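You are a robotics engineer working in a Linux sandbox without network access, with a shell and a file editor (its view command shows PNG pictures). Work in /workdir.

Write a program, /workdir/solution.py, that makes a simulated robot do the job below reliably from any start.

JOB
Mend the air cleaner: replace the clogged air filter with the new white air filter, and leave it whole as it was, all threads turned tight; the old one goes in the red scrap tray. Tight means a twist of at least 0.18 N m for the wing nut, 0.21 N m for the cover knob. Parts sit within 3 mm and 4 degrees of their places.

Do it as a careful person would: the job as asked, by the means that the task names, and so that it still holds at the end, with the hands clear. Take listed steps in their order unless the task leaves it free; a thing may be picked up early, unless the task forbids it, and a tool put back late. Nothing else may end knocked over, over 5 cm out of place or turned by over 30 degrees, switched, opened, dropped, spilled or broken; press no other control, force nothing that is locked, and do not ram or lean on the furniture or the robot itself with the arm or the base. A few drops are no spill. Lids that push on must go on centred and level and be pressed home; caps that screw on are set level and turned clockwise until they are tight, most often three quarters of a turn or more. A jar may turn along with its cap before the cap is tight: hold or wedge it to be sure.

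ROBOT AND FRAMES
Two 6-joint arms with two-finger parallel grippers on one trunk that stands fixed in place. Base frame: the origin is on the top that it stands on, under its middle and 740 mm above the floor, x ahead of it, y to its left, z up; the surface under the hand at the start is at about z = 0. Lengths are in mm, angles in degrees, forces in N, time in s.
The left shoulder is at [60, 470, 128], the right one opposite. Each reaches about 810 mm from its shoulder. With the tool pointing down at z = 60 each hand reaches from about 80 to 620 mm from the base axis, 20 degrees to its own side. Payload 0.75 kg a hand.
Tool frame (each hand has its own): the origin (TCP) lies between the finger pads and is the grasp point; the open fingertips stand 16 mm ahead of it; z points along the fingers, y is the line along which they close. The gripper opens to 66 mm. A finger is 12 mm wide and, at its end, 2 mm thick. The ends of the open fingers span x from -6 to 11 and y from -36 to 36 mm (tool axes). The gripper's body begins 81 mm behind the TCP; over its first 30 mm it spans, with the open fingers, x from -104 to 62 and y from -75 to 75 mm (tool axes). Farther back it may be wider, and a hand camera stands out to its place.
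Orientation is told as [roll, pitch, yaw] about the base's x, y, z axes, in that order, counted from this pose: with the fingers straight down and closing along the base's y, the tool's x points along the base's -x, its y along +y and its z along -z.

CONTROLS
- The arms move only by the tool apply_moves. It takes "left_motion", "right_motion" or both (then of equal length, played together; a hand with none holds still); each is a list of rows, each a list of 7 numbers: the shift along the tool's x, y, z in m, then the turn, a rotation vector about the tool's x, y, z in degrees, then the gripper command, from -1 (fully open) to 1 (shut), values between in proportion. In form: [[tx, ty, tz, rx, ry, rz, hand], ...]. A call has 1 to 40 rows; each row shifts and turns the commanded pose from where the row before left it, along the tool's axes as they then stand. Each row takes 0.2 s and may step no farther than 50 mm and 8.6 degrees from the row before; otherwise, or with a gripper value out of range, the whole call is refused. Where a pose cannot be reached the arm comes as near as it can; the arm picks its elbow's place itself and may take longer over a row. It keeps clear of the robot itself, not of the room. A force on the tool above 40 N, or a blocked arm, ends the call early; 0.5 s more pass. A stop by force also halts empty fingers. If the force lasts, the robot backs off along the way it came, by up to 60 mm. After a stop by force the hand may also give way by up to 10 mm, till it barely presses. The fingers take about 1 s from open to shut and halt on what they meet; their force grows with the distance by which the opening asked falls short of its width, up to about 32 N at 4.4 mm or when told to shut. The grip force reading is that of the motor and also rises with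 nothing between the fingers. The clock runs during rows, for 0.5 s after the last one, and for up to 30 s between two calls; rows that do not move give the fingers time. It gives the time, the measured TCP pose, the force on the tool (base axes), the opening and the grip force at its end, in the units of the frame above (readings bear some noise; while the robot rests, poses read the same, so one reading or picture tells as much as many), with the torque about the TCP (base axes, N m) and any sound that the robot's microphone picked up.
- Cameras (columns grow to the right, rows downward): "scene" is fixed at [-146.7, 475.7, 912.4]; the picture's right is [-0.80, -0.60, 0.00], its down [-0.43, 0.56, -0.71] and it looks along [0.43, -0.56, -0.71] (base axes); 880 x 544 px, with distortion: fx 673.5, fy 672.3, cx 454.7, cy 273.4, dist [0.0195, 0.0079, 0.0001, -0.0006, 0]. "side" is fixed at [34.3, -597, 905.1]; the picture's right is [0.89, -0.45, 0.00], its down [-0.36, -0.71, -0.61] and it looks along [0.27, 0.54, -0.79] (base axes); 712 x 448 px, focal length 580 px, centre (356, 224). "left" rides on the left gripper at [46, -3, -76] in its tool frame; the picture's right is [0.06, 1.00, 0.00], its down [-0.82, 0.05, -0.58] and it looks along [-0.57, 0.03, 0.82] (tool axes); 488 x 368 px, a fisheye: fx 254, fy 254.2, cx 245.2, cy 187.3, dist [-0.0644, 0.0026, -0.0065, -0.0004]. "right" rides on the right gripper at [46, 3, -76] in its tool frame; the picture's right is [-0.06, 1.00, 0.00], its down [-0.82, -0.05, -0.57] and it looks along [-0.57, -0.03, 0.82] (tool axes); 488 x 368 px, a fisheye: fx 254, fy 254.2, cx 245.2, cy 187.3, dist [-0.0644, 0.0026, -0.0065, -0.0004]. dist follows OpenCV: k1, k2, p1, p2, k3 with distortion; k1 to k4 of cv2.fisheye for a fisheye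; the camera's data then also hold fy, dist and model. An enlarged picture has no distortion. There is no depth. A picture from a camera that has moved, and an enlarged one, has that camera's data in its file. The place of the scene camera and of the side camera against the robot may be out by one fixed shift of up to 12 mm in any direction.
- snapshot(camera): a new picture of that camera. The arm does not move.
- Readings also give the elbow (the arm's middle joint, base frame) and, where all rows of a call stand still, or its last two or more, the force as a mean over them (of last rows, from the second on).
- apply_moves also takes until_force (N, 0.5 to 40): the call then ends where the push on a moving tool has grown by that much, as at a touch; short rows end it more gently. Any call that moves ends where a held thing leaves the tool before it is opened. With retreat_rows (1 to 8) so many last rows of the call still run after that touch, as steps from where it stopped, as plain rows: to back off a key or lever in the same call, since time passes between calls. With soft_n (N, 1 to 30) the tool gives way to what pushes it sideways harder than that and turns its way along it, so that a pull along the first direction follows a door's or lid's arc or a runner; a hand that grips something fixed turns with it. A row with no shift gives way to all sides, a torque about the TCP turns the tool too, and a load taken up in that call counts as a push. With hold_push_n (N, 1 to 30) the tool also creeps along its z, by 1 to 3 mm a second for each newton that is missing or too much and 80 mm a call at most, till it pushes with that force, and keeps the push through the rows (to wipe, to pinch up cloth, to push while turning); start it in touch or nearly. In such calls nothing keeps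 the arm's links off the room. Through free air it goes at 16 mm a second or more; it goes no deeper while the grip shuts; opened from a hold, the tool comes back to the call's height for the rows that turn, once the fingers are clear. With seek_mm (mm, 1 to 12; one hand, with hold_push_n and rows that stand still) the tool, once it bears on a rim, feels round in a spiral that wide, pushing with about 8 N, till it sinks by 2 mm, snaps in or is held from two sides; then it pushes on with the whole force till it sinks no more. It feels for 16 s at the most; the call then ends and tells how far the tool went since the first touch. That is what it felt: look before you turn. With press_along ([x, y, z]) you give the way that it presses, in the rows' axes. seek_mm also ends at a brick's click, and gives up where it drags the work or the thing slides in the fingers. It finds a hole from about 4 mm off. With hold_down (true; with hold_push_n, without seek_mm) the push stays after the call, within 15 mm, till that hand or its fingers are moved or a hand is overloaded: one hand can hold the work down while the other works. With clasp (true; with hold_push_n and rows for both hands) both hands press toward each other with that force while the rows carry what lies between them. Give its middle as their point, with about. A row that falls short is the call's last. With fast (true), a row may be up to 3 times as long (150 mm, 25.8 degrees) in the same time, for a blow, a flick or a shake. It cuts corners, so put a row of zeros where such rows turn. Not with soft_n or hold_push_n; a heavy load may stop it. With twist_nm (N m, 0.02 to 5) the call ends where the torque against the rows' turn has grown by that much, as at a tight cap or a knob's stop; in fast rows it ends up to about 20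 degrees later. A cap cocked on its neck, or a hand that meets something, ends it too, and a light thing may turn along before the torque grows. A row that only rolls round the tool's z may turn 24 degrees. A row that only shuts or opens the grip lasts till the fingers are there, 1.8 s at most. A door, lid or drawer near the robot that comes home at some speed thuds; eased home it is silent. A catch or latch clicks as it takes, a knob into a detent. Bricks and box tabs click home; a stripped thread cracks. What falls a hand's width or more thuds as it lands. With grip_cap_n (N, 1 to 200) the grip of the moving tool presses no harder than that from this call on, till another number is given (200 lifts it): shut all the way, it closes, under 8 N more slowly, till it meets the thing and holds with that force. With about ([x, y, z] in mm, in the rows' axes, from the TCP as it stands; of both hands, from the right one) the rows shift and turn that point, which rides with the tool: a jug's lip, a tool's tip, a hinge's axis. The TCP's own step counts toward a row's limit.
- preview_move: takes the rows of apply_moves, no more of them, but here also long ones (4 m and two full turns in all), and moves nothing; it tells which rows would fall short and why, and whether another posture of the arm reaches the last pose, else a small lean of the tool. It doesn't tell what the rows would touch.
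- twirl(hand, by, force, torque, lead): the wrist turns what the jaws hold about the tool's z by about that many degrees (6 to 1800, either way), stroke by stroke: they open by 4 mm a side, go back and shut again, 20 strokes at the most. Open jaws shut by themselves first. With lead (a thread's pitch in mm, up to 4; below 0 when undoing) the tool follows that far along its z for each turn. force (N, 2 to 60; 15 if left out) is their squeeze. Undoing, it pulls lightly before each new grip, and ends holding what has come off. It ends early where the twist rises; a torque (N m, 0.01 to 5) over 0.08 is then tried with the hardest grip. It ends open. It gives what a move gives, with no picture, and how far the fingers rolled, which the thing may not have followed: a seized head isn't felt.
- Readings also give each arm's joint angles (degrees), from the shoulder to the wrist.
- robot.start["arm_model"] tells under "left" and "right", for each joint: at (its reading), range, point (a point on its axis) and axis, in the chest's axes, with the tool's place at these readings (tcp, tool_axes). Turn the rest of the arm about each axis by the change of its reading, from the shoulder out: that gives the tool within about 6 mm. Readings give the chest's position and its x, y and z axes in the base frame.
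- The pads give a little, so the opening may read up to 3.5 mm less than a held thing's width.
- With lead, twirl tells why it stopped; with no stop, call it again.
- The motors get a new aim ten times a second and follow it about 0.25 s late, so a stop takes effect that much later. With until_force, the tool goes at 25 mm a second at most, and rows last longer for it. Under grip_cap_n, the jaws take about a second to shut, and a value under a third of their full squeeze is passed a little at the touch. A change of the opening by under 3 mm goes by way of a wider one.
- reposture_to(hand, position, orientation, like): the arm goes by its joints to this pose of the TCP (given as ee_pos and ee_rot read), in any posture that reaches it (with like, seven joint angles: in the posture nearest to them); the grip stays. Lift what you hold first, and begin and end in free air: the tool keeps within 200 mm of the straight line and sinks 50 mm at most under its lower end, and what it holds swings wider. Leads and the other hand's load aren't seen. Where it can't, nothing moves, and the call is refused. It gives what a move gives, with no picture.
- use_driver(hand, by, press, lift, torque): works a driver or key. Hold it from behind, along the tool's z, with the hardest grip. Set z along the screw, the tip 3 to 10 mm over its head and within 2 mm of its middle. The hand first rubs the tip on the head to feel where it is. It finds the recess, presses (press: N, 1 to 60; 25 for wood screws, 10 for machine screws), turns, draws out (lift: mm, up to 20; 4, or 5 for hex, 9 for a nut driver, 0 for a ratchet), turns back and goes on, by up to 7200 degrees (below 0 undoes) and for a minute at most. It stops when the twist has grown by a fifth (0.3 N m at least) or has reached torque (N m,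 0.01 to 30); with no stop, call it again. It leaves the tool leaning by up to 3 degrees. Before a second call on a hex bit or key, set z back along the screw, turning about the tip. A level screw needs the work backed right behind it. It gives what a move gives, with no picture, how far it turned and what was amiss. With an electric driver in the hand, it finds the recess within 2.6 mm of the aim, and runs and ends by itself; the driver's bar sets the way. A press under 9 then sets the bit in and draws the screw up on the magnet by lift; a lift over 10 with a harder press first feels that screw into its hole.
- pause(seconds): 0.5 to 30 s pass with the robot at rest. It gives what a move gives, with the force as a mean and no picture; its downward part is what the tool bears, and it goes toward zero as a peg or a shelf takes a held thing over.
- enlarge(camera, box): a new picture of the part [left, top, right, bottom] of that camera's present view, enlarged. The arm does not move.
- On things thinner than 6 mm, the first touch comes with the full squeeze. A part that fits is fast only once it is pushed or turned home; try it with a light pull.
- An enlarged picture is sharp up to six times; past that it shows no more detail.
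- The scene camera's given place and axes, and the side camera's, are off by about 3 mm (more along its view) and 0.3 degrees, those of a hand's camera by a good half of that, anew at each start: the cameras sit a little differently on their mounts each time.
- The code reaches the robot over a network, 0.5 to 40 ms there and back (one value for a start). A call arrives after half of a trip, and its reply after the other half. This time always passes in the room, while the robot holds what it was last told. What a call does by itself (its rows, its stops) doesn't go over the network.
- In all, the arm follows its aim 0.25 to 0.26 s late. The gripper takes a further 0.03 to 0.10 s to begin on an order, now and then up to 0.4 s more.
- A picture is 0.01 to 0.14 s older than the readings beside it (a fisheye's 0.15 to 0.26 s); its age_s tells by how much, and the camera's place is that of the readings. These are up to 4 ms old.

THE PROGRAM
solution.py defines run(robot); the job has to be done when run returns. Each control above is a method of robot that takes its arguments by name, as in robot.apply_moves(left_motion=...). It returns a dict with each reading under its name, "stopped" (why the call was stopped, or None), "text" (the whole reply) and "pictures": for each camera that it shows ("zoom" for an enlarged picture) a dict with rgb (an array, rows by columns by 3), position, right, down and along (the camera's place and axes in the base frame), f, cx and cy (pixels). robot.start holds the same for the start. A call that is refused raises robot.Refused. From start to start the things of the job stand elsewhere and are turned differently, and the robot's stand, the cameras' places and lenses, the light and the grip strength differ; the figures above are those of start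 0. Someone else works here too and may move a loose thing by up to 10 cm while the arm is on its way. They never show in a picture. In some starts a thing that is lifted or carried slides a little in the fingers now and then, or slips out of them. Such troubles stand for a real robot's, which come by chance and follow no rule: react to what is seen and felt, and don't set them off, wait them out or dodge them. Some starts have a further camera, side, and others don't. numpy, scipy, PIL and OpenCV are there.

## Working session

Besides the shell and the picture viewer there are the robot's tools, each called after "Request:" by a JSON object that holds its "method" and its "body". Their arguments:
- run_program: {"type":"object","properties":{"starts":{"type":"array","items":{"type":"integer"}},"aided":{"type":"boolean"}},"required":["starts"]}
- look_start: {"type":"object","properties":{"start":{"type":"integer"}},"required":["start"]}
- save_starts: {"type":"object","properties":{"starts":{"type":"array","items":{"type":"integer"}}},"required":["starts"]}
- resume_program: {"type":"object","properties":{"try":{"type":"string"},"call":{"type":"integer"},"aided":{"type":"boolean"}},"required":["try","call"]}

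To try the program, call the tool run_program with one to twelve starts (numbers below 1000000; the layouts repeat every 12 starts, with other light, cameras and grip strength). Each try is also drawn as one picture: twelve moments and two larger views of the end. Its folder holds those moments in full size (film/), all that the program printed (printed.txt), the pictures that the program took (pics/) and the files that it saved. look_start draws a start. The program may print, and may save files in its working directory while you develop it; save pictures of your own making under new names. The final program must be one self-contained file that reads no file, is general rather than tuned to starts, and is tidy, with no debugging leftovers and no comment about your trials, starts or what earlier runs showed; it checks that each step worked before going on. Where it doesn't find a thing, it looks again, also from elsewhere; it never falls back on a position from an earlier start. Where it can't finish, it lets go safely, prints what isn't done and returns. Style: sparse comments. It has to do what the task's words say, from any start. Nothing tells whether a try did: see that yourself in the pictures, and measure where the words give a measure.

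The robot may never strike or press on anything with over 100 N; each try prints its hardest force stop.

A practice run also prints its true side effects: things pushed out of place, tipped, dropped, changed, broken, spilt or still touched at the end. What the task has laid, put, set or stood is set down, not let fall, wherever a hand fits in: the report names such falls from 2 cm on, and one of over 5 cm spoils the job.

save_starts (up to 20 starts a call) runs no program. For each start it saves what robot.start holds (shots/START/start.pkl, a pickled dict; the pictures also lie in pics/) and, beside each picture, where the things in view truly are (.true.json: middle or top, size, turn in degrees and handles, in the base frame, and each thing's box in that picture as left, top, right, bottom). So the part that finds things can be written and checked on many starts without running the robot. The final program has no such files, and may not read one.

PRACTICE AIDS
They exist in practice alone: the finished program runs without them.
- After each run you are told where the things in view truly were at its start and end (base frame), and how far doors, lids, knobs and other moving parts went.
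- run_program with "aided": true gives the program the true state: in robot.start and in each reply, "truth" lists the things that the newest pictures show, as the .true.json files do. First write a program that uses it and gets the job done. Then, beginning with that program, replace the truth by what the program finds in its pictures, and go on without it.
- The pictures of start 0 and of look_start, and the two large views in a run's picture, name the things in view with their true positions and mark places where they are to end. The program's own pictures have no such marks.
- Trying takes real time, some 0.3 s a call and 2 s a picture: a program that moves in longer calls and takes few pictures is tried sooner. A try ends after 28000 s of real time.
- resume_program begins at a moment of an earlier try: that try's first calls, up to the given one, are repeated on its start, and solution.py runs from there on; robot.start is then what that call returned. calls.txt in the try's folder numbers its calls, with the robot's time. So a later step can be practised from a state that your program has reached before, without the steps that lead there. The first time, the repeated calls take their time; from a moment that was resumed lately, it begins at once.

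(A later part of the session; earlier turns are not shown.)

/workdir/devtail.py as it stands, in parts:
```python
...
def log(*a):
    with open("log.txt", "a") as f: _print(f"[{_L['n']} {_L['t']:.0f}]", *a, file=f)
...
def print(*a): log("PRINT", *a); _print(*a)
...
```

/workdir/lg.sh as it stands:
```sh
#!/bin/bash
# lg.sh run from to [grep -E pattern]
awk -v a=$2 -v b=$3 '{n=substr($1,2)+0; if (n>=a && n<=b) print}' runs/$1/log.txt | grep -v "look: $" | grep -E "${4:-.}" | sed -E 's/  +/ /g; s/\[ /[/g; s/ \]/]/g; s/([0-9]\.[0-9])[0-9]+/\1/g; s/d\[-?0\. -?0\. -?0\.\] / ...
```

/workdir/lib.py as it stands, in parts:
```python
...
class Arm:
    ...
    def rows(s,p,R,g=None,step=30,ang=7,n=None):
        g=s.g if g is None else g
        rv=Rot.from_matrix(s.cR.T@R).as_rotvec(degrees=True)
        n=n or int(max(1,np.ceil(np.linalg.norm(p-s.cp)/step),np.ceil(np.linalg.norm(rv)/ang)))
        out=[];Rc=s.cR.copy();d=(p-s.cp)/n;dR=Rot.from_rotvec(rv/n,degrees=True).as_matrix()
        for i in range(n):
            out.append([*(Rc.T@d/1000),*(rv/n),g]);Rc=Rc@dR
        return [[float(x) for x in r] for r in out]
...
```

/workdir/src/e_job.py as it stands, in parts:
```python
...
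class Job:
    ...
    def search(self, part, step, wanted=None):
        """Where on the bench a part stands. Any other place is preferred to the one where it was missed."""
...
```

Request:
{"method": "run_program", "body": {"starts": [156,157,158,159,160,161,162,163,164,165,166,167]}}

```text
start 156: the program ran to its end; ended at 1158 s after 824 calls; force stops 0; side effects: none; picture: runs/031_start156/film.png
truly, at the start (base frame, mm): white air filter middle [373.0, -188.0, 25.0], turned 41.0 degrees; air cleaner cover middle [260.0, -280.0, 116.0], turned -90.0 degrees; cover knob middle [260.0, -280.0, 170.0], turned -90.0 degrees; red scrap tray top [280.0, 100.0, 4.0], turned -90.0 degrees
truly, at the end (base frame, mm): white air filter middle [260.0, -280.0, 97.0], turned 16.0 degrees; air cleaner cover middle [260.0, -281.0, 116.0], turned -87.0 degrees; cover knob middle [260.0, -280.0, 170.0], turned 60.0 degrees; clogged air filter middle [283.0, 101.0, 29.0], turned -153.0 degrees; red scrap tray top [280.0, 100.0, 4.0], turned -90.0 degrees; beige paver middle [520.0, -530.0, 12.0], turned -82.0 degrees
new filter: 1.0 mm off its seat
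filter plate: 0.9 mm off its seat
wing nut: 0.5 mm off its seat, tight at 0.38 N m
cover: 0.9 mm off its seat
cover knob: 1.2 mm off its seat, tight at 0.40 N m
calls 824 t 1157.5 cpu 20

start 157: the program ran to its end; ended at 1278 s after 1058 calls; force stops 0; side effects: none; picture: runs/031_start157/film.png
truly, at the start (base frame, mm): white air filter middle [145.0, 151.0, 25.0], turned 64.0 degrees; air cleaner cover middle [160.0, -80.0, 116.0], turned -90.0 degrees; cover knob middle [160.0, -80.0, 170.0], turned -90.0 degrees; red scrap tray top [180.0, 300.0, 4.0], turned -90.0 degrees; leaflet middle [396.0, 327.0, 133.0], turned -99.0 degrees; beige paver middle [420.0, -330.0, 12.0], turned -82.0 degrees; red scrap tray middle [180.0, 300.0, 18.0], turned -90.0 degrees
truly, at the end (base frame, mm): white air filter middle [160.0, -80.0, 97.0], turned -116.0 degrees; filter plate middle [160.0, -81.0, 128.0], turned -69.0 degrees; air cleaner cover middle [300.0, -45.0, 44.0], turned 138.0 degrees; wing nut middle [160.0, -80.0, 144.0], turned 47.0 degrees; cover knob middle [196.0, -269.0, 11.0], turned -137.0 degrees; clogged air filter middle [172.0, 292.0, 29.0], turned 91.0 degrees; red scrap tray top [180.0, 300.0, 4.0], turned -90.0 degrees; leaflet middle [396.0, 327.0, 133.0], turned -99.0 degrees; beige paver middle [420.0, -330.0, 12.0], turned -82.0 degrees; red scrap tray middle [180.0, 300.0, 18.0], turned -90.0 degrees
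new filter: 0.8 mm off its seat
filter plate: 0.7 mm off its seat
wing nut: 0.3 mm off its seat, tight at 0.37 N m
Trying again: the cover slipped
Trying again: the cover was not seen from near
Trying again: the cover was not seen from near
Trying again: the cover was not seen from near
Trying again: the cover was not seen from near
Trying again: the cover was not seen from near
Stopped: too many tries went wrong.
Not done: install the cover, install the cover knob, recheck the clogged filter
calls 1058 t 1278.1 cpu 36

start 158: the program ran to its end; ended at 1636 s after 1202 calls; force stops 0; side effects: none; picture: runs/031_start158/film.png
truly, at the start (base frame, mm): white air filter middle [200.0, -84.0, 25.0], turned 0.0 degrees; air cleaner cover middle [10.0, -130.0, 116.0], turned -90.0 degrees; cover knob middle [10.0, -130.0, 170.0], turned -90.0 degrees; red scrap tray top [30.0, 250.0, 4.0], turned -90.0 degrees; leaflet middle [380.0, 286.0, 133.0], turned -80.0 degrees; beige paver middle [270.0, -380.0, 12.0], turned -82.0 degrees
truly, at the end (base frame, mm): white air filter middle [10.0, -130.0, 97.0], turned 46.0 degrees; air cleaner cover middle [10.0, -131.0, 116.0], turned -93.0 degrees; cover knob middle [10.0, -130.0, 170.0], turned -16.0 degrees; clogged air filter middle [32.0, 247.0, 29.0], turned 122.0 degrees; red scrap tray top [30.0, 250.0, 4.0], turned -90.0 degrees; leaflet middle [380.0, 286.0, 133.0], turned -80.0 degrees; beige paver middle [270.0, -380.0, 12.0], turned -82.0 degrees
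Trying again: the new filter has turned in the fingers
Trying again: the new filter does not go onto the stud
Trying again: the new filter has turned in the fingers
new filter: 1.0 mm off its seat
filter plate: 0.9 mm off its seat
wing nut: 0.6 mm off its seat, tight at 0.37 N m
cover: 1.1 mm off its seat
cover knob: 1.1 mm off its seat, tight at 0.51 N m
calls 1202 t 1635.9 cpu 32

start 159: the program ran to its end; ended at 1209 s after 859 calls; force stops 0; side effects: none; picture: runs/031_start159/film.png
truly, at the start (base frame, mm): white air filter middle [309.0, 57.0, 25.0], turned 31.0 degrees; air cleaner cover middle [160.0, 20.0, 116.0], turned -90.0 degrees; cover knob middle [160.0, 20.0, 170.0], turned -90.0 degrees; red scrap tray top [231.0, 233.0, 4.0], turned -127.0 degrees; red scrap tray middle [231.0, 233.0, 18.0], turned -127.0 degrees; leaflet middle [537.0, 439.0, 133.0], turned -79.0 degrees; beige paver middle [420.0, -230.0, 12.0], turned -82.0 degrees
truly, at the end (base frame, mm): white air filter middle [160.0, 20.0, 97.0], turned 108.0 degrees; air cleaner cover middle [160.0, 20.0, 116.0], turned -82.0 degrees; cover knob middle [160.0, 20.0, 170.0], turned 62.0 degrees; clogged air filter middle [230.0, 233.0, 29.0], turned -68.0 degrees; red scrap tray top [231.0, 233.0, 4.0], turned -127.0 degrees; leaflet middle [537.0, 439.0, 133.0], turned -79.0 degrees; red scrap tray middle [231.0, 233.0, 18.0], turned -127.0 degrees; beige paver middle [420.0, -230.0, 12.0], turned -82.0 degrees
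new filter: 1.1 mm off its seat
filter plate: 1.1 mm off its seat
wing nut: 0.2 mm off its seat, tight at 0.37 N m
cover: 0.5 mm off its seat
cover knob: 1.2 mm off its seat, tight at 0.49 N m
calls 859 t 1209.0 cpu 21

start 160: the program ran to its end; ended at 1103 s after 809 calls; force stops 0; side effects: none; picture: runs/031_start160/film.png
truly, at the start (base frame, mm): white air filter middle [378.0, -284.0, 25.0], turned -173.0 degrees; air cleaner cover middle [260.0, -280.0, 116.0], turned -90.0 degrees; cover knob middle [260.0, -280.0, 170.0], turned -90.0 degrees; red scrap tray top [280.0, 100.0, 4.0], turned -90.0 degrees
truly, at the end (base frame, mm): white air filter middle [260.0, -280.0, 97.0], turned -63.0 degrees; air cleaner cover middle [260.0, -280.0, 116.0], turned -101.0 degrees; cover knob middle [260.0, -280.0, 170.0], turned 59.0 degrees; clogged air filter middle [284.0, 101.0, 29.0], turned -18.0 degrees; red scrap tray top [280.0, 100.0, 4.0], turned -90.0 degrees; beige paver middle [520.0, -530.0, 12.0], turned -82.0 degrees
new filter: 1.0 mm off its seat
filter plate: 1.0 mm off its seat
wing nut: 0.1 mm off its seat, tight at 0.35 N m
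cover: 0.6 mm off its seat
cover knob: 1.0 mm off its seat, tight at 0.38 N m
calls 809 t 1103.5 cpu 20

start 161: the program ran to its end; ended at 1290 s after 901 calls; force stops 0; side effects: none; picture: runs/031_start161/film.png
truly, at the start (base frame, mm): white air filter middle [140.0, -186.0, 25.0], turned -53.0 degrees; air cleaner cover middle [10.0, -180.0, 116.0], turned -90.0 degrees; cover knob middle [10.0, -180.0, 170.0], turned -90.0 degrees; red scrap tray top [30.0, 200.0, 4.0], turned -90.0 degrees; leaflet middle [361.0, 276.0, 133.0], turned -71.0 degrees; beige paver middle [270.0, -430.0, 12.0], turned -82.0 degrees
truly, at the end (base frame, mm): white air filter middle [10.0, -180.0, 97.0], turned 38.0 degrees; air cleaner cover middle [11.0, -181.0, 116.0], turned -90.0 degrees; cover knob middle [10.0, -180.0, 170.0], turned -120.0 degrees; clogged air filter middle [25.0, 201.0, 29.0], turned 124.0 degrees; red scrap tray top [30.0, 200.0, 4.0], turned -90.0 degrees; leaflet middle [361.0, 276.0, 133.0], turned -71.0 degrees; beige paver middle [270.0, -430.0, 12.0], turned -82.0 degrees
new filter: 1.2 mm off its seat
filter plate: 0.9 mm off its seat
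wing nut: 0.4 mm off its seat, tight at 0.36 N m
cover: 1.5 mm off its seat
cover knob: 0.9 mm off its seat, tight at 0.38 N m
calls 901 t 1289.8 cpu 22

start 162: the program ran to its end; ended at 1250 s after 897 calls; force stops 0; side effects: none; picture: runs/031_start162/film.png
truly, at the start (base frame, mm): white air filter middle [365.0, 59.0, 25.0], turned -73.0 degrees; air cleaner cover middle [260.0, 20.0, 116.0], turned -90.0 degrees; cover knob middle [260.0, 20.0, 170.0], turned -90.0 degrees; red scrap tray top [280.0, 400.0, 4.0], turned -90.0 degrees; red scrap tray middle [280.0, 400.0, 18.0], turned -90.0 degrees; leaflet middle [535.0, 420.0, 133.0], turned -84.0 degrees
truly, at the end (base frame, mm): white air filter middle [260.0, 20.0, 97.0], turned -28.0 degrees; air cleaner cover middle [260.0, 20.0, 116.0], turned -77.0 degrees; cover knob middle [260.0, 20.0, 170.0], turned -59.0 degrees; clogged air filter middle [279.0, 408.0, 29.0], turned -60.0 degrees; red scrap tray top [280.0, 400.0, 4.0], turned -90.0 degrees; red scrap tray middle [280.0, 400.0, 18.0], turned -90.0 degrees; leaflet middle [535.0, 420.0, 133.0], turned -84.0 degrees
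Trying again: the filter plate slipped
new filter: 1.3 mm off its seat
filter plate: 1.2 mm off its seat
wing nut: 0.8 mm off its seat, tight at 0.35 N m
cover: 0.6 mm off its seat
cover knob: 0.8 mm off its seat, tight at 0.46 N m
calls 897 t 1249.5 cpu 22

start 163: the program ran to its end; ended at 1141 s after 797 calls; force stops 0; side effects: none; picture: runs/031_start163/film.png
truly, at the start (base frame, mm): white air filter middle [224.0, 143.0, 25.0], turned -121.0 degrees; air cleaner cover middle [260.0, 20.0, 116.0], turned -90.0 degrees; cover knob middle [260.0, 20.0, 170.0], turned -90.0 degrees; red scrap tray top [280.0, 400.0, 4.0], turned -90.0 degrees; red scrap tray middle [280.0, 400.0, 18.0], turned -90.0 degrees; leaflet middle [652.0, 398.0, 133.0], turned -104.0 degrees; beige paver middle [520.0, -230.0, 12.0], turned -82.0 degrees
truly, at the end (base frame, mm): white air filter middle [260.0, 20.0, 97.0], turned -169.0 degrees; air cleaner cover middle [259.0, 20.0, 116.0], turned -103.0 degrees; cover knob middle [260.0, 20.0, 170.0], turned 58.0 degrees; clogged air filter middle [276.0, 398.0, 29.0], turned 136.0 degrees; red scrap tray top [280.0, 400.0, 4.0], turned -90.0 degrees; red scrap tray middle [280.0, 400.0, 18.0], turned -90.0 degrees; leaflet middle [652.0, 398.0, 133.0], turned -104.0 degrees
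new filter: 0.8 mm off its seat
filter plate: 0.9 mm off its seat
wing nut: 0.9 mm off its seat, tight at 0.36 N m
cover: 0.9 mm off its seat
cover knob: 1.1 mm off its seat, tight at 0.49 N m
calls 797 t 1140.6 cpu 16

start 164: the program ran to its end; ended at 1280 s after 903 calls; force stops 0; side effects: none; picture: runs/031_start164/film.png
truly, at the start (base frame, mm): white air filter middle [106.0, -30.0, 25.0], turned -89.0 degrees; air cleaner cover middle [60.0, -180.0, 116.0], turned -90.0 degrees; cover knob middle [60.0, -180.0, 170.0], turned -90.0 degrees; red scrap tray top [80.0, 200.0, 4.0], turned -90.0 degrees; beige paver middle [320.0, -430.0, 12.0], turned -82.0 degrees; leaflet middle [325.0, 172.0, 133.0], turned -97.0 degrees
truly, at the end (base frame, mm): white air filter middle [60.0, -180.0, 97.0], turned 46.0 degrees; air cleaner cover middle [60.0, -181.0, 116.0], turned -93.0 degrees; cover knob middle [60.0, -180.0, 170.0], turned 59.0 degrees; clogged air filter middle [97.0, 203.0, 29.0], turned 36.0 degrees; red scrap tray top [80.0, 200.0, 4.0], turned -90.0 degrees; beige paver middle [320.0, -430.0, 12.0], turned -82.0 degrees; leaflet middle [325.0, 172.0, 133.0], turned -97.0 degrees
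new filter: 1.1 mm off its seat
filter plate: 0.9 mm off its seat
wing nut: 1.4 mm off its seat, tight at 0.37 N m
cover: 1.1 mm off its seat
cover knob: 0.9 mm off its seat, tight at 0.44 N m
calls 903 t 1280.2 cpu 22

start 165: the program ran to its end; ended at 1196 s after 856 calls; force stops 0; side effects: none; picture: runs/031_start165/film.png
truly, at the start (base frame, mm): white air filter middle [92.0, -21.0, 25.0], turned -82.0 degrees; air cleaner cover middle [110.0, -180.0, 116.0], turned -90.0 degrees; cover knob middle [110.0, -180.0, 170.0], turned -90.0 degrees; red scrap tray top [130.0, 200.0, 4.0], turned -90.0 degrees; leaflet middle [367.0, 328.0, 133.0], turned -75.0 degrees; beige paver middle [370.0, -430.0, 12.0], turned -82.0 degrees
truly, at the end (base frame, mm): white air filter middle [110.0, -180.0, 97.0], turned 0.0 degrees; air cleaner cover middle [111.0, -181.0, 116.0], turned -85.0 degrees; cover knob middle [110.0, -180.0, 170.0], turned 0.0 degrees; clogged air filter middle [136.0, 197.0, 29.0], turned 49.0 degrees; red scrap tray top [130.0, 200.0, 4.0], turned -90.0 degrees; leaflet middle [367.0, 328.0, 133.0], turned -75.0 degrees; beige paver middle [370.0, -430.0, 12.0], turned -82.0 degrees
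new filter: 1.0 mm off its seat
filter plate: 0.9 mm off its seat
wing nut: 1.0 mm off its seat, tight at 0.34 N m
cover: 1.2 mm off its seat
cover knob: 0.8 mm off its seat, tight at 0.39 N m
calls 856 t 1196.0 cpu 22

start 166: the program ran to its end; ended at 1321 s after 920 calls; force stops 0; side effects: none; picture: runs/031_start166/film.png
truly, at the start (base frame, mm): white air filter middle [298.0, 228.0, 25.0], turned -70.0 degrees; air cleaner cover middle [260.0, 20.0, 116.0], turned -90.0 degrees; cover knob middle [260.0, 20.0, 170.0], turned -90.0 degrees; red scrap tray top [280.0, 400.0, 4.0], turned -90.0 degrees; red scrap tray middle [280.0, 400.0, 18.0], turned -90.0 degrees; leaflet middle [582.0, 396.0, 133.0], turned -103.0 degrees; beige paver middle [520.0, -230.0, 12.0], turned -82.0 degrees
truly, at the end (base frame, mm): white air filter middle [260.0, 20.0, 97.0], turned 47.0 degrees; air cleaner cover middle [260.0, 19.0, 116.0], turned -91.0 degrees; cover knob middle [260.0, 20.0, 170.0], turned 0.0 degrees; clogged air filter middle [280.0, 399.0, 29.0], turned -59.0 degrees; red scrap tray top [280.0, 400.0, 4.0], turned -90.0 degrees; red scrap tray middle [280.0, 400.0, 18.0], turned -90.0 degrees; leaflet middle [582.0, 396.0, 133.0], turned -103.0 degrees
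new filter: 1.2 mm off its seat
filter plate: 0.9 mm off its seat
wing nut: 1.1 mm off its seat, tight at 0.42 N m
cover: 1.1 mm off its seat
cover knob: 1.2 mm off its seat, tight at 0.41 N m
calls 920 t 1321.3 cpu 18

start 167: the program ran to its end; ended at 1264 s after 902 calls; force stops 0; side effects: none; picture: runs/031_start167/film.png
truly, at the start (base frame, mm): white air filter middle [367.0, 60.0, 25.0], turned 100.0 degrees; air cleaner cover middle [260.0, -80.0, 116.0], turned -90.0 degrees; cover knob middle [260.0, -80.0, 170.0], turned -90.0 degrees; red scrap tray top [280.0, 300.0, 4.0], turned -90.0 degrees; red scrap tray middle [280.0, 300.0, 18.0], turned -90.0 degrees
truly, at the end (base frame, mm): white air filter middle [261.0, -80.0, 97.0], turned 174.0 degrees; air cleaner cover middle [260.0, -81.0, 116.0], turned -86.0 degrees; cover knob middle [260.0, -80.0, 170.0], turned 61.0 degrees; clogged air filter middle [282.0, 306.0, 29.0], turned 63.0 degrees; red scrap tray top [280.0, 300.0, 4.0], turned -90.0 degrees; red scrap tray middle [280.0, 300.0, 18.0], turned -90.0 degrees; beige paver middle [520.0, -330.0, 12.0], turned -82.0 degrees
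new filter: 1.1 mm off its seat
filter plate: 1.1 mm off its seat
wing nut: 0.4 mm off its seat, tight at 0.38 N m
cover: 1.2 mm off its seat
cover knob: 0.9 mm off its seat, tight at 0.39 N m
calls 902 t 1263.5 cpu 21
```

```bash
cd /workdir; n=$(grep -m1 "cover slipped" runs/031_start157/log.txt | sed -E 's/^\[([0-9]+).*/\1/'); echo $n; W=190 ./lg.sh 031_start157 $((n-22)) $((n+45)) | sed -E 's/\{.until_force.: np.float64//' | head -100
```

```text
737
[716 988] r 1 r4 p[162.9,-76.2,154.1] q6 60.6 F[2.0,-1.2,0.5] T43 w13.7 
[717 990] twist_to: 0.3
[718 991] r 1 p[162.7,-75.9,154.1] q6 63.3 F[0.8,2.1,1.0] T-1 w45.6 
[718 991] tighten: wing nut 0.3
[719 992] r 4 d[-1.0 -0.3 -29.9] p[163.0,-75.8,175.6] q6 63.3 F[1.1,1.9,-3.3] T0 w45.6 
[720 993] r 2 d[-2.0 -6.0 -65.7] r-1 p[163.1,-80.1,245.3] q6 62.1 F[-0.8,-0.9,-3.2] T-3 w65.9 
[721 994] r 4 r-79 p[163.9,-79.5,246.4] q6 -17.5 F[1.3,6.0,1.3] T-1 w65.9 
[722 995] r 1 d[0.6 2.6 -0.0] p[163.0,-79.4,245.7] q6 -17.8 F[1.5,8.5,3.8] T-3 w65.9 
[723 996] r 2 d[-3.2 3.3 49.5] r1 p[160.5,-78.4,196.2] q6 -16.8 F[2.6,7.7,1.8] T1 w65.9 
[725 997] observe: err [13.0 -1.8 1.6 -0.0 1.5 -3.0] q91
[725 997] inspect: wing nut [-0.0 0.1 135.2] tilt [0.1 -0.5] yaw -133.0 q92 
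[725 997] PRINT wing nut: 0.3 mm off its seat,tight at 0.3 N m
[725 997] > install cover
[725 997] > fetch right cover
[725 997] > pick_up right cover
[725 997] > sight right cover
[726 998] r 2 d[1.1 -1.6 -63.2] p[161.0,-80.1,256.4] q6 -17.3 F[0.0,1.1,-2.6] T-2 w65.9 
[727 999] r 1 r13 p[160.8,-80.0,259.0] q6 -4.7 F[-0.3,-2.0,-3.8] T3 w65.9 
[728 1001] r 7 d[90.1 -188.6 0.5] r32 p[300.2,-239.3,260.8] q6 -4.5 F[4.4,4.5,3.0] T-4 w65.9 
[729 1002] r 4 d[4.6 3.0 117.7] p[299.1,-238.1,150.4] q6 -3.9 F[0.7,-0.3,2.0] T-3 w65.9 
[731 1003] spot: cover [309.3 -244.3 0.0] tilt [0.1 0.8] yaw -45.3 q95 
[732 1005] r 6 d[2.7 -0.1 34.5] p[295.6,-239.9,114.4] q6 -3.1 F[0.1,0.9,2.3] T2 w65.9 
[733 1006] r 5 d[-0.6 -2.1 6.1] p[297.4,-240.8,108.3] q6 -2.6 F[-0.5,0.0,2.1] T0 w65.9 
[733 1006] approach: miss [0.3 -0.3 0.0 0.1 -0.0 -0.0] lag [-0.8 -3.2 -3.2 -0.7 -0.1 -0.4]
[734 1008] r 5 d[0.2 0.6 19.9] (8.0)} p[298.2,-240.4,88.2] q6 -2.6 F[0.4,-0.5,3.7] T-4 w65.9 
[734 1008] feel: False z 89.9
[735 1010] r 1 p[297.9,-240.4,87.6] q6 -2.6 F[0.5,0.8,4.8] T0 w51.1 
[736 1011] r 3 d[-0.2 -0.6 -19.9] p[295.6,-243.1,96.9] q6 -2.7 F[0.9,1.9,-5.2] T-1 w51.1 
[736 1011] > put_on cover
[737 1013] r 8 d[3.0 -6.1 -189.8] p[295.7,-245.8,294.8] q6 -4.1 F[-0.9,-1.3,-1.3] T2 w0.0 STOP8 the held thing left the tool
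[737 1013] NOTE heard: thud
[737 1013] PRINT Trying again: the cover slipped
[739 1016] r 1 p[295.7,-245.8,294.9] q6 -4.1 F[0.2,-0.1,0.1] T4 w65.5 
[740 1017] r 3 d[0.3 -0.5 -24.9] p[295.1,-246.3,319.7] q6 -4.1 F[-4.0,-3.7,-5.0] T2 w65.5 
[740 1017] > locate right cover
[740 1017] > sight right cover
[741 1019] r 6 d[5.9 2.7 180.7] p[293.6,-251.3,143.5] q6 -3.6 F[-0.1,-0.4,2.6] T-4 w65.5 
[743 1020] spot: cover [259.2 -201.0 -2.8] tilt [4.6 -0.3] yaw 4.7 q19 (best of 2) 
[744 1022] r 4 d[-1.3 -3.3 -109.9] p[292.2,-252.5,242.1] q6 -3.8 F[0.3,1.3,-2.8] T-1 w65.5 
[746 1023] spot: cover [323.6 -95.9 0.7] tilt [0.6 0.3] yaw -0.4 q34 (best of 5) 
[746 1023] > retreat right
[747 1025] r 7 d[105.7 -186.7 -73.5] r45 p[287.9,-472.8,319.1] q6 -3.0 F[0.5,0.2,-1.7] T-4 w65.5 
[748 1026] r 1 d[0.5 4.7 -9.3] r-1 p[285.6,-469.3,329.3] q6 -3.0 F[-0.3,-1.1,-3.6] T-2 w65.5 
[748 1026] > find cover
[754 1026] search: cover [325.4 -62.4 0.] tilt [0. 0.] yaw 0.1 q47
[755 1027] r 2 r28 p[285.7,-468.2,330.4] q6 24.3 F[0.6,0.4,-2.7] T0 w65.5 
[756 1030] r 12 d[-38.9 390.6 57.8] r-58 p[311.8,-59.4,275.2] q6 25.4 F[-4.5,-9.0,-6.2] T-3 w65.5 
[757 1032] r 4 d[1.5 1.1 132.9] p[313.7,-58.2,134.9] q6 25.4 F[4.4,8.3,0.7] T1 w65.5 
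[759 1033] spot: cover [316.5 -58.2 3.1] tilt [0.9 0.3] yaw -4.0 q29 (best of 2) 
[760 1034] r 4 d[-2.3 -1.1 -110.0] p[314.1,-57.9,253.0] q6 24.9 F[-5.6,-9.0,-5.1] T-5 w65.5 
[762 1035] spot: cover [313.2 -47.9 5.2] tilt [1.4 2.7] yaw -0.4 q72 (best of 5) 
[763 1037] r 4 d[4.4 19.8 104.5] r1 p[304.2,-42.3,144.7] q6 27.9 F[3.7,5.5,1.2] T3 w65.5 
[765 1038] spot: cover [313.1 -45.9 18.4] tilt [2.3 1.4] yaw 1.8 q47 (best of 2) 
[766 1039] r 4 d[-2.3 -1.0 -110.0] p[302.8,-43.3,256.4] q6 27.7 F[-5.1,-10.0,-4.8] T2 w65.5 
[768 1040] spot: cover [312.5 -47.7 12.6] tilt [2.5 1.6] yaw -2.3 q62 (best of 5) 
[768 1040] PRINT Trying again: the cover was not seen from near
[768 1040] > locate right cover
[768 1040] > sight right cover
[769 1042] r 4 d[2.9 1.5 115.2] r2 p[303.9,-43.0,137.0] q6 29.6 F[4.7,7.8,2.0] T2 w65.5 
[771 1043] spot: cover [317.3 -43.9 16.1] tilt [-1.4 -0.4] yaw 3.9 q53 (best of 2) 
[772 1045] r 4 d[-2.3 -1.0 -110.0] p[301.7,-46.0,252.9] q6 29.4 F[-5.6,-9.0,-4.7] T-1 w65.5 
[774 1046] spot: cover [313.0 -48.0 12.9] tilt [2.4 1.5] yaw 1.3 q62 (best of 5) 
[775 1047] r 3 d[1.7 0.4 97.1] r-4 p[302.3,-43.4,148.0] q6 26.4 F[5.1,8.3,0.9] T4 w65.5 
[777 1048] spot: cover [313.4 -46.6 18.0] tilt [2.1 1.9] yaw 4.1 q50 (best of 2) 
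[778 1050] r 4 d[-2.2 -1.1 -110.0] p[303.2,-42.8,266.2] q6 25.7 F[-5.3,-9.3,-4.0] T0 w65.5 
[780 1051] spot: cover [312.2 -48.2 12.0] tilt [2.5 1.2] yaw 1.4 q58 (best of 5) 
[780 1051] > retreat right
[781 1052] r 2 r-28 p[303.1,-42.7,266.5] q6 -2.3 F[-2.0,-3.4,0.0] T2 w65.5 
[782 1055] r 13 d[245.1 -321.2 -64.7] r60 p[288.3,-468.0,324.6] q6 -3.2 F[1.0,0.2,-2.0] T0 w65.5 
```

View /workdir/runs/031_start157/film.png

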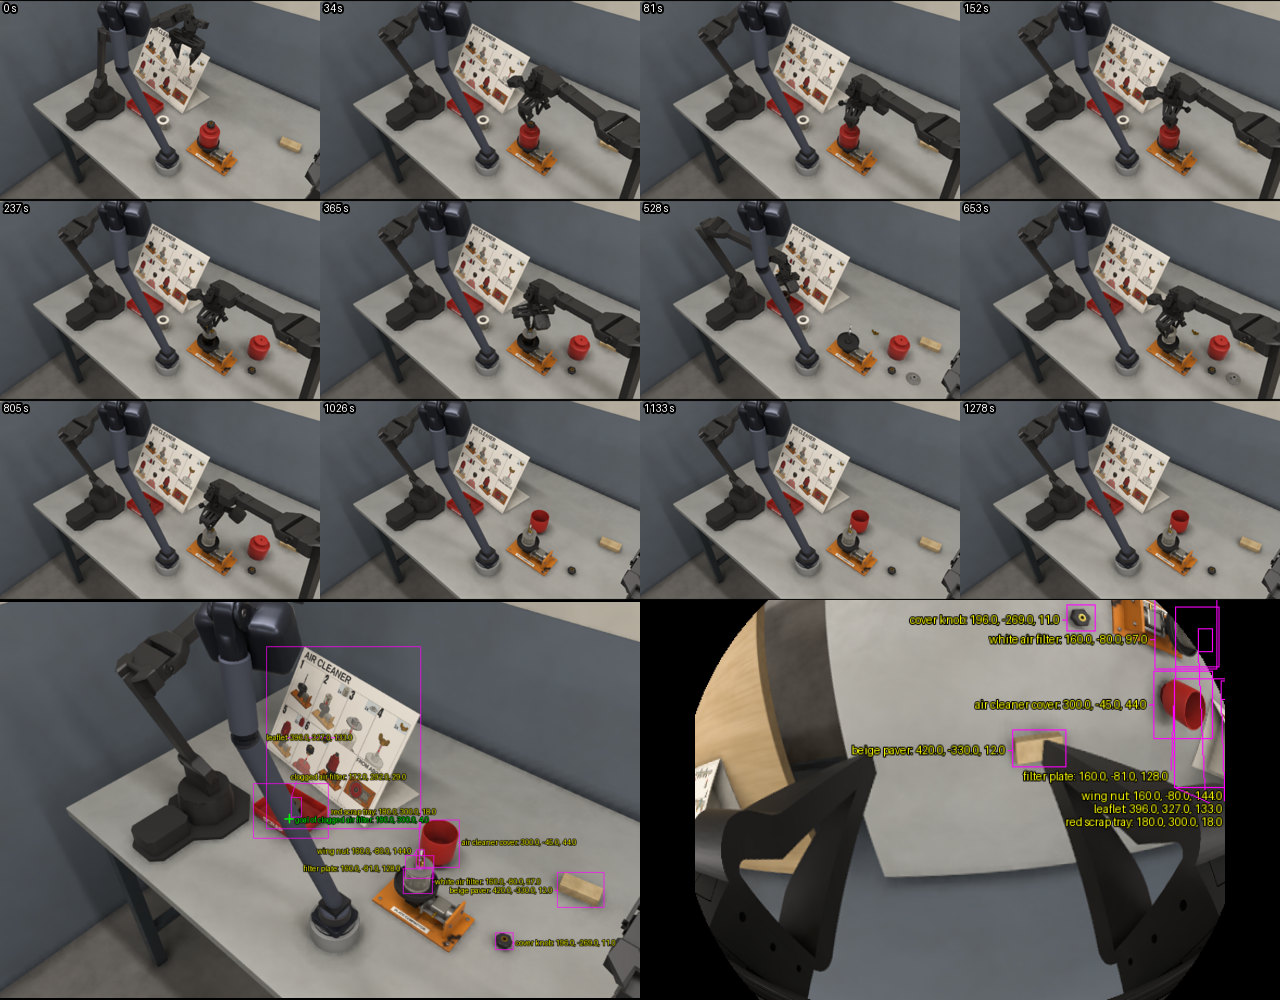

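```bash
cd /workdir && python3 - <<'E'
import re,glob,collections,numpy as np
for f in sorted(glob.glob('/workdir/runs/0[23][01258]_start*/log.txt')):
    cur=None; rows=[]; seq=None
    for l in open(f):
        m=re.search(r'> (take_off|pick_up (?:left|right)) (.*)',l)
        if m: seq=[]; rows.append((m[2].strip(),seq))
        m=re.search(r'in hand \[\s*(\S+)\s+(\S+)\s+(\S+?)\s*\]',l)
        if m and seq is not None: seq.append(float(m[3]))
        if 'slipped' in l and seq is not None: seq.append(999)
    H={'cover knob':22,'cover':90,'wing nut':21,'filter plate':19.5,'clogged filter':44,'new filter':44}
    out=[(n,[round(z-H[n]) if z<900 else 'OUT' for z in s]) for n,s in rows if s and max(s)-H[n]>2.6]
    if out: print(f.split('/')[-2],out)
E
```

```text
020_start120 [('filter plate', ['OUT'])]
020_start122 [('filter plate', [3])]
020_start127 [('filter plate', ['OUT'])]
020_start129 [('filter plate', ['OUT'])]
020_start130 [('filter plate', [4])]
020_start131 [('clogged filter', [10, 10])]
022_start111 [('new filter', [-1, -1, -1, -1, -1, 10, 10, 10, 10, 10, 10, 10, 13, 16, 16, 16, 16, 16, 16, 16, 16, 16, 16, 16, 16, 16, 16, 16, 16, 16, 16, 16, 16, 16, 16, 'OUT']), ('cover knob', [5, 8, 9])]
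022_start120 [('filter plate', [3])]
022_start129 [('filter plate', ['OUT']), ('cover knob', [3, 3, 3])]
022_start131 [('cover knob', [3])]
025_start133 [('clogged filter', [3, 3])]
025_start135 [('filter plate', [4]), ('cover knob', [0, 0, 0, 4, 4])]
025_start136 [('filter plate', ['OUT'])]
025_start141 [('cover knob', [3, 3])]
025_start142 [('clogged filter', [-1, 6])]
028_start145 [('filter plate', [0, 'OUT']), ('new filter', ['OUT'])]
028_start148 [('filter plate', ['OUT'])]
028_start151 [('wing nut', [-1, -1, -1, -1, -1, -1, -1, -1, -1, -1, 0, 0, 0, 0, 'OUT'])]
028_start152 [('clogged filter', [6])]
031_start156 [('filter plate', [3])]
031_start157 [('cover', ['OUT'])]
031_start160 [('filter plate', [3])]
031_start162 [('filter plate', ['OUT']), ('filter plate', [3, 3, 3])]
031_start163 [('cover knob', [3])]
031_start165 [('clogged filter', [8])]
031_start166 [('filter plate', [5])]
```

```bash
cd /workdir && grep -n "PRINT" runs/031_start158/log.txt; a=$(grep -m1 "put_on new" runs/031_start158/log.txt | sed -E 's/^\[([0-9]+).*/\1/'); W=170 ./lg.sh 031_start158 $((a-12)) $((a+330)) "> |PRINT|NOTE|spot|look|observe|free_place|STOP|stopped|feel" | sed -E 's/\{.until_force.: np.float64//; s/the force on the tool changed by as much as was asked//; s/observe: err \[[^]]*\]/obs/' | head -130
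```

```text
670:[537 730] PRINT Trying again: the new filter has turned in the fingers
863:[694 929] PRINT Trying again: the new filter does not go onto the stud
914:[734 980] PRINT Trying again: the new filter has turned in the fingers
993:[794 1060] PRINT new filter: 1.0 mm off its seat
1041:[830 1108] PRINT filter plate: 0.9 mm off its seat
1250:[1002 1345] PRINT wing nut: 0.6 mm off its seat, tight at 0.37 N m
1309:[1047 1403] PRINT cover: 1.1 mm off its seat
1473:[1182 1608] PRINT cover knob: 1.1 mm off its seat, tight at 0.51 N m
[408 569] feel: False z 105.4
[410 570] spot: new filter [207.5 -71.3 2.3] tilt [-1.1 -3.3] yaw 0.5 q100 
[415 577] feel: False z 46.9
[417 580] > put_on new filter
[423 587] look: in hand [5.7 3.6 43.7] tilt [-1.7 -2.9] yaw -151.3 q83 
[423 587] obs q79 held [-2.9 -0.0 197.2] tilt [-0.7 0.6] yaw 60.7
[429 594] look: in hand [5.9 3.3 43.7] tilt [-1.9 -2.8] yaw -154.6 q86 
[429 594] obs q78 held [0.4 -0.1 180.3] tilt [-0.0 -0.3] yaw 63.3
[431 600] feel: False z 142.8 foot 99.0
[438 608] look: in hand [5.9 3.3 43.7] tilt [-1.9 -2.8] yaw -154.3 q87 
[438 608] obs q57 held [0.5 -0.3 89.2] tilt [-0.0 0.6] yaw 60.6
[445 617] look: in hand [5.9 3.3 43.7] tilt [-1.9 -2.8] yaw -154.3 q87 
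[445 617] obs q58 held [0.4 -0.7 89.7] tilt [0.4 -1.3] yaw 59.7
[453 627] look: in hand [5.9 3.2 43.7] tilt [-2.0 -2.8] yaw -154.7 q88 
[453 627] obs q55 held [0.8 -0.5 87.6] tilt [-0.2 0.1] yaw 60.1
[459 635] look: in hand [5.9 3.3 43.7] tilt [-2.0 -2.8] yaw -154.6 q88 
[459 635] obs q59 held [0.4 -0.4 89.5] tilt [0.1 -0.0] yaw 59.9
[460 636] r 7 d[-1.6 -1.8 28.8] (5.0)} p[2.9,-124.8,122.6] q6 8.7 F[0.1,-2.4,-3.8] T0 w52.8 STOP5 the force on the tool changed by as much as wa
[461 638] r 5 d[-1.0 -1.1 18.2] (5.0)} p[2.6,-125.0,119.7] q6 8.6 F[0.0,-4.7,-2.2] T-3 w52.8 STOP4 the force on the tool changed by as much as w
[462 639] r 5 d[-0.8 -0.9 15.3] (5.0)} p[2.3,-123.6,119.4] q6 8.6 F[-0.1,-3.8,-1.0] T-3 w52.8 STOP3 the force on the tool changed by as much as 
[462 639] feel: True z 119.4 foot 75.6
[467 644] look: in hand [6.0 3.2 43.6] tilt [-1.5 -2.0] yaw -154.5 q87 
[467 644] obs q59 held [-0.0 -0.9 87.1] tilt [-0.5 1.8] yaw 60.1
[474 652] look: in hand [6.0 3.2 43.6] tilt [-1.5 -2.0] yaw -154.8 q88 
[474 652] obs q59 held [-0.3 0.1 90.2] tilt [-0.0 -0.2] yaw 60.3
[475 654] r 7 d[-0.9 -2.0 28.9] (5.0)} p[4.3,-123.6,126.3] q6 8.4 F[0.2,-4.1,-1.9] T-1 w52.8 STOP4 the force on the tool changed by as much as w
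[476 655] r 5 d[-0.6 -1.3 19.6] (5.0)} p[3.2,-124.7,120.4] q6 8.4 F[0.6,-3.9,-1.8] T-2 w52.8 STOP4 the force on the tool changed by as much as w
[477 656] r 4 d[-0.4 -0.9 13.7] (5.0)} p[3.2,-124.5,120.3] q6 8.2 F[1.0,-3.2,-1.5] T-1 w52.8 STOP3 the force on the tool changed by as much as w
[477 656] feel: True z 118.6 foot 74.9
[485 666] look: in hand [5.5 3.2 43.5] tilt [1.0 -0.5] yaw -152.4 q81 
[485 666] obs q57 held [1.7 -2.2 88.9] tilt [-0.0 2.8] yaw 57.3
[491 673] look: in hand [5.4 3.3 43.5] tilt [1.0 -0.4] yaw -150.9 q81 
[491 673] obs q57 held [2.3 0.1 89.0] tilt [0.3 -0.4] yaw 58.4
[492 674] r 7 d[0.7 -2.1 28.9] (5.0)} p[6.2,-123.9,127.1] q6 6.5 F[0.5,-1.4,-1.0] T3 w52.8 STOP4 the force on the tool changed by as much as was
[493 676] r 6 d[0.5 -1.6 21.5] (5.0)} p[3.9,-124.7,121.6] q6 6.4 F[-0.4,-1.8,-3.6] T-6 w52.8 STOP4 the force on the tool changed by as much as w
[494 677] r 5 d[0.4 -1.2 16.0] (5.0)} p[4.1,-123.9,120.7] q6 6.1 F[-0.2,-0.7,-1.0] T-1 w52.8 STOP4 the force on the tool changed by as much as w
[494 677] feel: True z 118.9 foot 75.2
[498 680] look: in hand [4.9 3.0 43.8] tilt [4.1 1.0] yaw -151.1 q77 (wide) 
[498 680] obs q56 held [-2.1 -2.1 88.6] tilt [0.2 3.2] yaw 60.1
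[505 689] look: in hand [4.9 3.0 43.7] tilt [4.1 1.0] yaw -151.3 q77 (wide) 
[505 689] obs q55 held [-2.5 -0.0 90.8] tilt [0.2 -0.9] yaw 60.2
[506 691] r 7 d[2.2 -1.8 28.8] (5.0)} p[0.8,-123.8,127.3] q6 7.2 F[0.8,-1.0,-1.1] T2 w52.8 STOP4 the force on the tool changed by as much as was
[507 692] r 6 d[1.6 -1.3 20.4] (5.0)} p[2.7,-125.1,122.2] q6 7.1 F[1.4,-1.9,-3.7] T-2 w52.8 STOP4 the force on the tool changed by as much as wa
[508 694] r 5 d[1.2 -1. 15.4] (5.0)} p[2.9,-124.8,120.9] q6 7.0 F[0.1,-3.5,-1.7] T6 w52.8 STOP4 the force on the tool changed by as much as was 
[509 695] r 4 d[1.1 -0.9 14.1] (5.0)} p[2.7,-125.3,120.7] q6 7.2 F[0.6,-2.9,-2.9] T-2 w52.8 STOP3 the force on the tool changed by as much as wa
[509 695] feel: True z 119.8 foot 75.9
[518 706] look: in hand [4.7 2.8 43.6] tilt [6.5 2.6] yaw -151.7 q70 (wide) 
[518 706] obs q54 held [-0.7 -0.4 88.6] tilt [-0.6 3.5] yaw 60.0
[526 716] look: in hand [4.7 2.8 43.6] tilt [6.5 2.5] yaw -151.9 q71 (wide) 
[526 716] obs q56 held [0.2 1.6 90.6] tilt [0.4 -0.4] yaw 60.4
[527 718] r 7 d[3.4 -2.1 28.7] (5.0)} p[4.5,-121.7,126.4] q6 6.2 F[0.8,-0.7,-1.5] T4 w52.4 STOP4 the force on the tool changed by as much as was
[528 719] r 6 d[2.3 -1.4 19.8] (5.0)} p[4.4,-122.9,123.5] q6 6.6 F[0.4,-2.4,-3.3] T-2 w52.4 STOP4 the force on the tool changed by as much as wa
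[529 720] r 5 d[2.0 -1.2 16.9] (5.0)} p[4.3,-121.4,122.9] q6 6.6 F[-0.2,-0.6,-0.1] T0 w52.4 STOP4 the force on the tool changed by as much as wa
[529 720] feel: True z 121.9 foot 78.1
[537 730] look: in hand [3.6 2.3 44.] tilt [12.3 5.2] yaw -151.7 q70 (wide) 
[537 730] obs q62 held [-1.4 -6.0 89.] tilt [0.2 6.7] yaw 59.4
[537 730] PRINT Trying again: the new filter has turned in the fingers
[537 730] > install new filter
[537 730] > fetch right new filter
[537 730] free_place: [210. -260. 0.]
[537 730] > set_down right 
[542 740] feel: False z 92.8 foot 48.8
[544 742] look: in hand [2.7 1.5 45.0] tilt [10.6 3.2] yaw -155.9 q55 (wide) 
[546 745] r 12 d[6.7 3.2 49.4] (5.0)} p[204.7,-270.1,44.1] q6 99.9 F[0.5,1.5,0.3] T2 w52.4 STOP8 the force on the tool changed by as much as was
[547 746] r 6 d[3.1 1.5 22.9] (5.0)} p[204.6,-270.4,43.9] q6 99.9 F[0.1,0.3,-0.1] T6 w52.4 STOP3 the force on the tool changed by as much as was
[547 746] feel: True z 42.9 foot -2.2
[549 749] > pick_up right new filter
[549 749] > sight right new filter
[552 751] spot: new filter [214.3 -252.3 0.6] tilt [-1.9 -3.4] yaw -56.8 q100 
[557 759] feel: False z 44.1
[559 762] > put_on new filter
[565 770] look: in hand [1.7 2.0 42.7] tilt [1.5 -3.6] yaw -149.4 q77 (wide) 
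[565 770] obs q78 held [-2.9 4.8 195.2] tilt [-1.0 0.2] yaw 58.4
[571 778] look: in hand [1.7 2.0 42.7] tilt [1.5 -3.6] yaw -149.7 q78 (wide) 
[571 778] obs q77 held [-0.0 -0.1 178.9] tilt [0.1 0.3] yaw 60.5
[574 784] feel: False z 141.2 foot 98.4
[580 791] look: in hand [1.7 1.9 42.8] tilt [1.4 -3.5] yaw -150.2 q83 
[580 791] obs q61 held [0.8 -0.1 88.5] tilt [0.4 0.5] yaw 61.6
[585 797] look: in hand [1.7 1.9 42.8] tilt [1.4 -3.5] yaw -150.1 q82 
[585 797] obs q61 held [0.2 0.0 89.9] tilt [0.0 -0.8] yaw 60.1
[586 798] r 7 d[0.2 -0.7 28.9] (5.0)} p[2.1,-130.3,123.7] q6 7.1 F[-0.6,-3.0,-3.4] T0 w51.7 STOP4 the force on the tool changed by as much as wa
[587 800] r 5 d[0.1 -0.4 19.2] (5.0)} p[1.7,-129.7,121.9] q6 7.1 F[1.1,-5.2,-3.1] T-3 w51.7 STOP4 the force on the tool changed by as much as wa
[588 801] r 5 d[0.1 -0.4 17.4] (5.0)} p[2.0,-129.7,119.3] q6 7.1 F[-0.2,-2.3,-3.3] T1 w51.7 STOP3 the force on the tool changed by as much as wa
[589 802] r 4 d[0.1 -0.3 14.8] (5.0)} p[1.9,-128.9,118.8] q6 7.1 F[-0.4,-2.6,-0.6] T0 w51.7 STOP3 the force on the tool changed by as much as wa
[589 802] feel: True z 118.2 foot 75.3
[598 813] look: in hand [1.4 1.6 42.9] tilt [3.3 -1.7] yaw -149.9 q74 (wide) 
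[598 813] obs q59 held [0.0 -1.8 87.9] tilt [-0.7 3.6] yaw 59.2
[606 823] look: in hand [1.4 1.6 42.9] tilt [3.2 -1.7] yaw -150.0 q73 (wide) 
[606 823] obs q62 held [-0.3 -0.2 90.7] tilt [-0.2 -1.1] yaw 60.3
[607 825] r 7 d[1.5 -0.9 28.9] (5.0)} p[2.7,-128.3,126.1] q6 6.7 F[-0.8,-1.0,-1.6] T3 w51.7 STOP4 the force on the tool changed by as much as wa
[608 826] r 6 d[1.0 -0.6 20.4] (5.0)} p[2.7,-130.2,122.4] q6 6.8 F[1.0,-4.4,-3.3] T-3 w51.7 STOP4 the force on the tool changed by as much as wa
[609 827] r 5 d[0.8 -0.5 16.7] (5.0)} p[2.4,-129.5,119.2] q6 7.0 F[1.4,-3.9,-1.7] T3 w51.7 STOP5 the force on the tool changed by as much as was
[610 828] r 4 d[0.7 -0.4 13.5] (5.0)} p[2.4,-129.5,119.1] q6 7.0 F[0.6,-2.8,-1.6] T-1 w51.7 STOP3 the force on the tool changed by as much as wa
[610 828] feel: True z 118.2 foot 75.2
[617 836] look: in hand [1.1 1.4 42.9] tilt [4.9 -0.1] yaw -150.2 q73 (wide) 
[617 836] obs q65 held [2.4 -1.4 88.8] tilt [-0.6 2.3] yaw 59.7
[625 847] look: in hand [1.2 1.4 42.9] tilt [4.9 -0.1] yaw -150.8 q72 (wide) 
[625 847] obs q62 held [0.7 0.6 90.2] tilt [-0.0 -0.1] yaw 60.2
[630 853] look: in hand [1.2 1.4 42.9] tilt [4.8 -0.1] yaw -151.0 q70 (wide) 
[630 853] obs q63 held [2.2 0.0 89.4] tilt [0.2 0.1] yaw 60.1
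[631 854] r 7 d[1.9 -1.2 28.9] (5.0)} p[5.3,-126.6,126.6] q6 6.9 F[-0.3,0.2,0.5] T3 w51.3 STOP4 the force on the tool changed by as much as was 
[632 855] r 6 d[1.5 -0.9 22.3] (5.0)} p[5.3,-128.2,126.3] q6 6.8 F[0.6,-3.3,-1.1] T6 w51.3 STOP3 the force on the tool changed by as much as was
[632 855] feel: True z 125.5 foot 82.6
[639 863] look: in hand [1.0 1.2 42.9] tilt [6.1 0.8] yaw -150.9 q72 (wide) 
[639 863] obs q61 held [-1.9 -0.6 88.3] tilt [-0.4 2.1] yaw 59.8
[642 866] look: in hand [1.0 1.2 42.9] tilt [6.1 0.8] yaw -150.7 q71 (wide) 
[642 866] obs q66 held [-2.4 -1.2 88.6] tilt [0.0 -0.0] yaw 59.9
[648 874] look: in hand [1.0 1.2 42.9] tilt [6.1 0.9] yaw -150.8 q71 (wide) 
[648 874] obs q64 held [-2.2 0.4 89.2] tilt [0.2 0.2] yaw 60.1
[649 875] r 7 d[2.8 -1.1 28.8] (5.0)} p[0.8,-126.4,126.8] q6 8.4 F[-0.5,-2.2,-0.4] T1 w51.3 STOP4 the force on the tool changed by as much as wa
[650 876] r 6 d[2.1 -0.9 22.3] (5.0)} p[1.5,-127.4,125.9] q6 8.2 F[0.6,-1.9,-1.6] T0 w51.3 STOP3 the force on the tool changed by as much as was
[650 876] feel: True z 124.9 foot 81.9
[655 881] look: in hand [0.6 0.9 43.0] tilt [8.1 2.8] yaw -150.2 q69 (wide) 
[655 881] obs q62 held [0.4 0.2 88.9] tilt [-1.1 2.3] yaw 58.9
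[661 888] look: in hand [0.6 0.9 43.0] tilt [8.1 2.8] yaw -150.1 q70 (wide) 
[661 888] obs q66 held [0.6 1.3 89.0] tilt [0.6 0.7] yaw 60.1
[668 897] look: in hand [0.6 0.9 43.0] tilt [8.1 2.8] yaw -150.1 q68 (wide) 
[668 897] obs q64 held [-0.5 2.6 91.0] tilt [-0.1 -0.8] yaw 60.0
[675 906] look: in hand [0.6 0.9 43.0] tilt [8.1 2.8] yaw -150.2 q70 (wide) 
[675 906] obs q67 held [0.5 1.6 87.6] tilt [-0.2 0.9] yaw 59.8
[676 908] r 7 d[3.8 -1.2 28.7] (5.0)} p[3.2,-125.1,126.6] q6 7.7 F[-0.6,-0.6,0.3] T0 w51.3 STOP4 the force on the tool changed by as much as was
[677 909] r 6 d[3.2 -1.0 23.8] (5.0)} p[3.5,-126.0,126.4] q6 7.6 F[-0.8,-1.4,0.4] T2 w51.3 STOP3 the force on the tool changed by as much as was
[677 909] feel: True z 125.6 foot 82.5
[683 915] look: in hand [0.5 0.8 43.0] tilt [8.7 3.6] yaw -148.9 q69 (wide) 
[683 915] obs q73 held [0.3 -3.3 88.4] tilt [-0.0 1.2] yaw 58.3
[690 924] look: in hand [0.5 0.8 43.0] tilt [8.7 3.6] yaw -149.1 q69 (wide) 
[690 924] obs q75 held [-0.3 -2.4 89.2] tilt [0.1 -0.4] yaw 60.1
[691 926] r 7 d[4.9 -1.3 28.5] (5.0)} p[3.5,-132.1,120.9] q6 6.4 F[0.2,-2.0,-2.9] T-4 w51.3 STOP4 the force on the tool changed by as much as wa
[692 927] r 5 d[2.8 -0.7 16.4] (5.0)} p[3.3,-130.9,119.1] q6 6.3 F[-0.2,-3.9,-0.7] T2 w51.3 STOP4 the force on the tool changed by as much as wa
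[693 928] r 4 d[2.5 -0.7 14.6] (5.0)} p[3.3,-131.0,119.1] q6 6.3 F[0.3,-1.7,-0.5] T1 w51.3 STOP3 the force on the tool changed by as much as was
```

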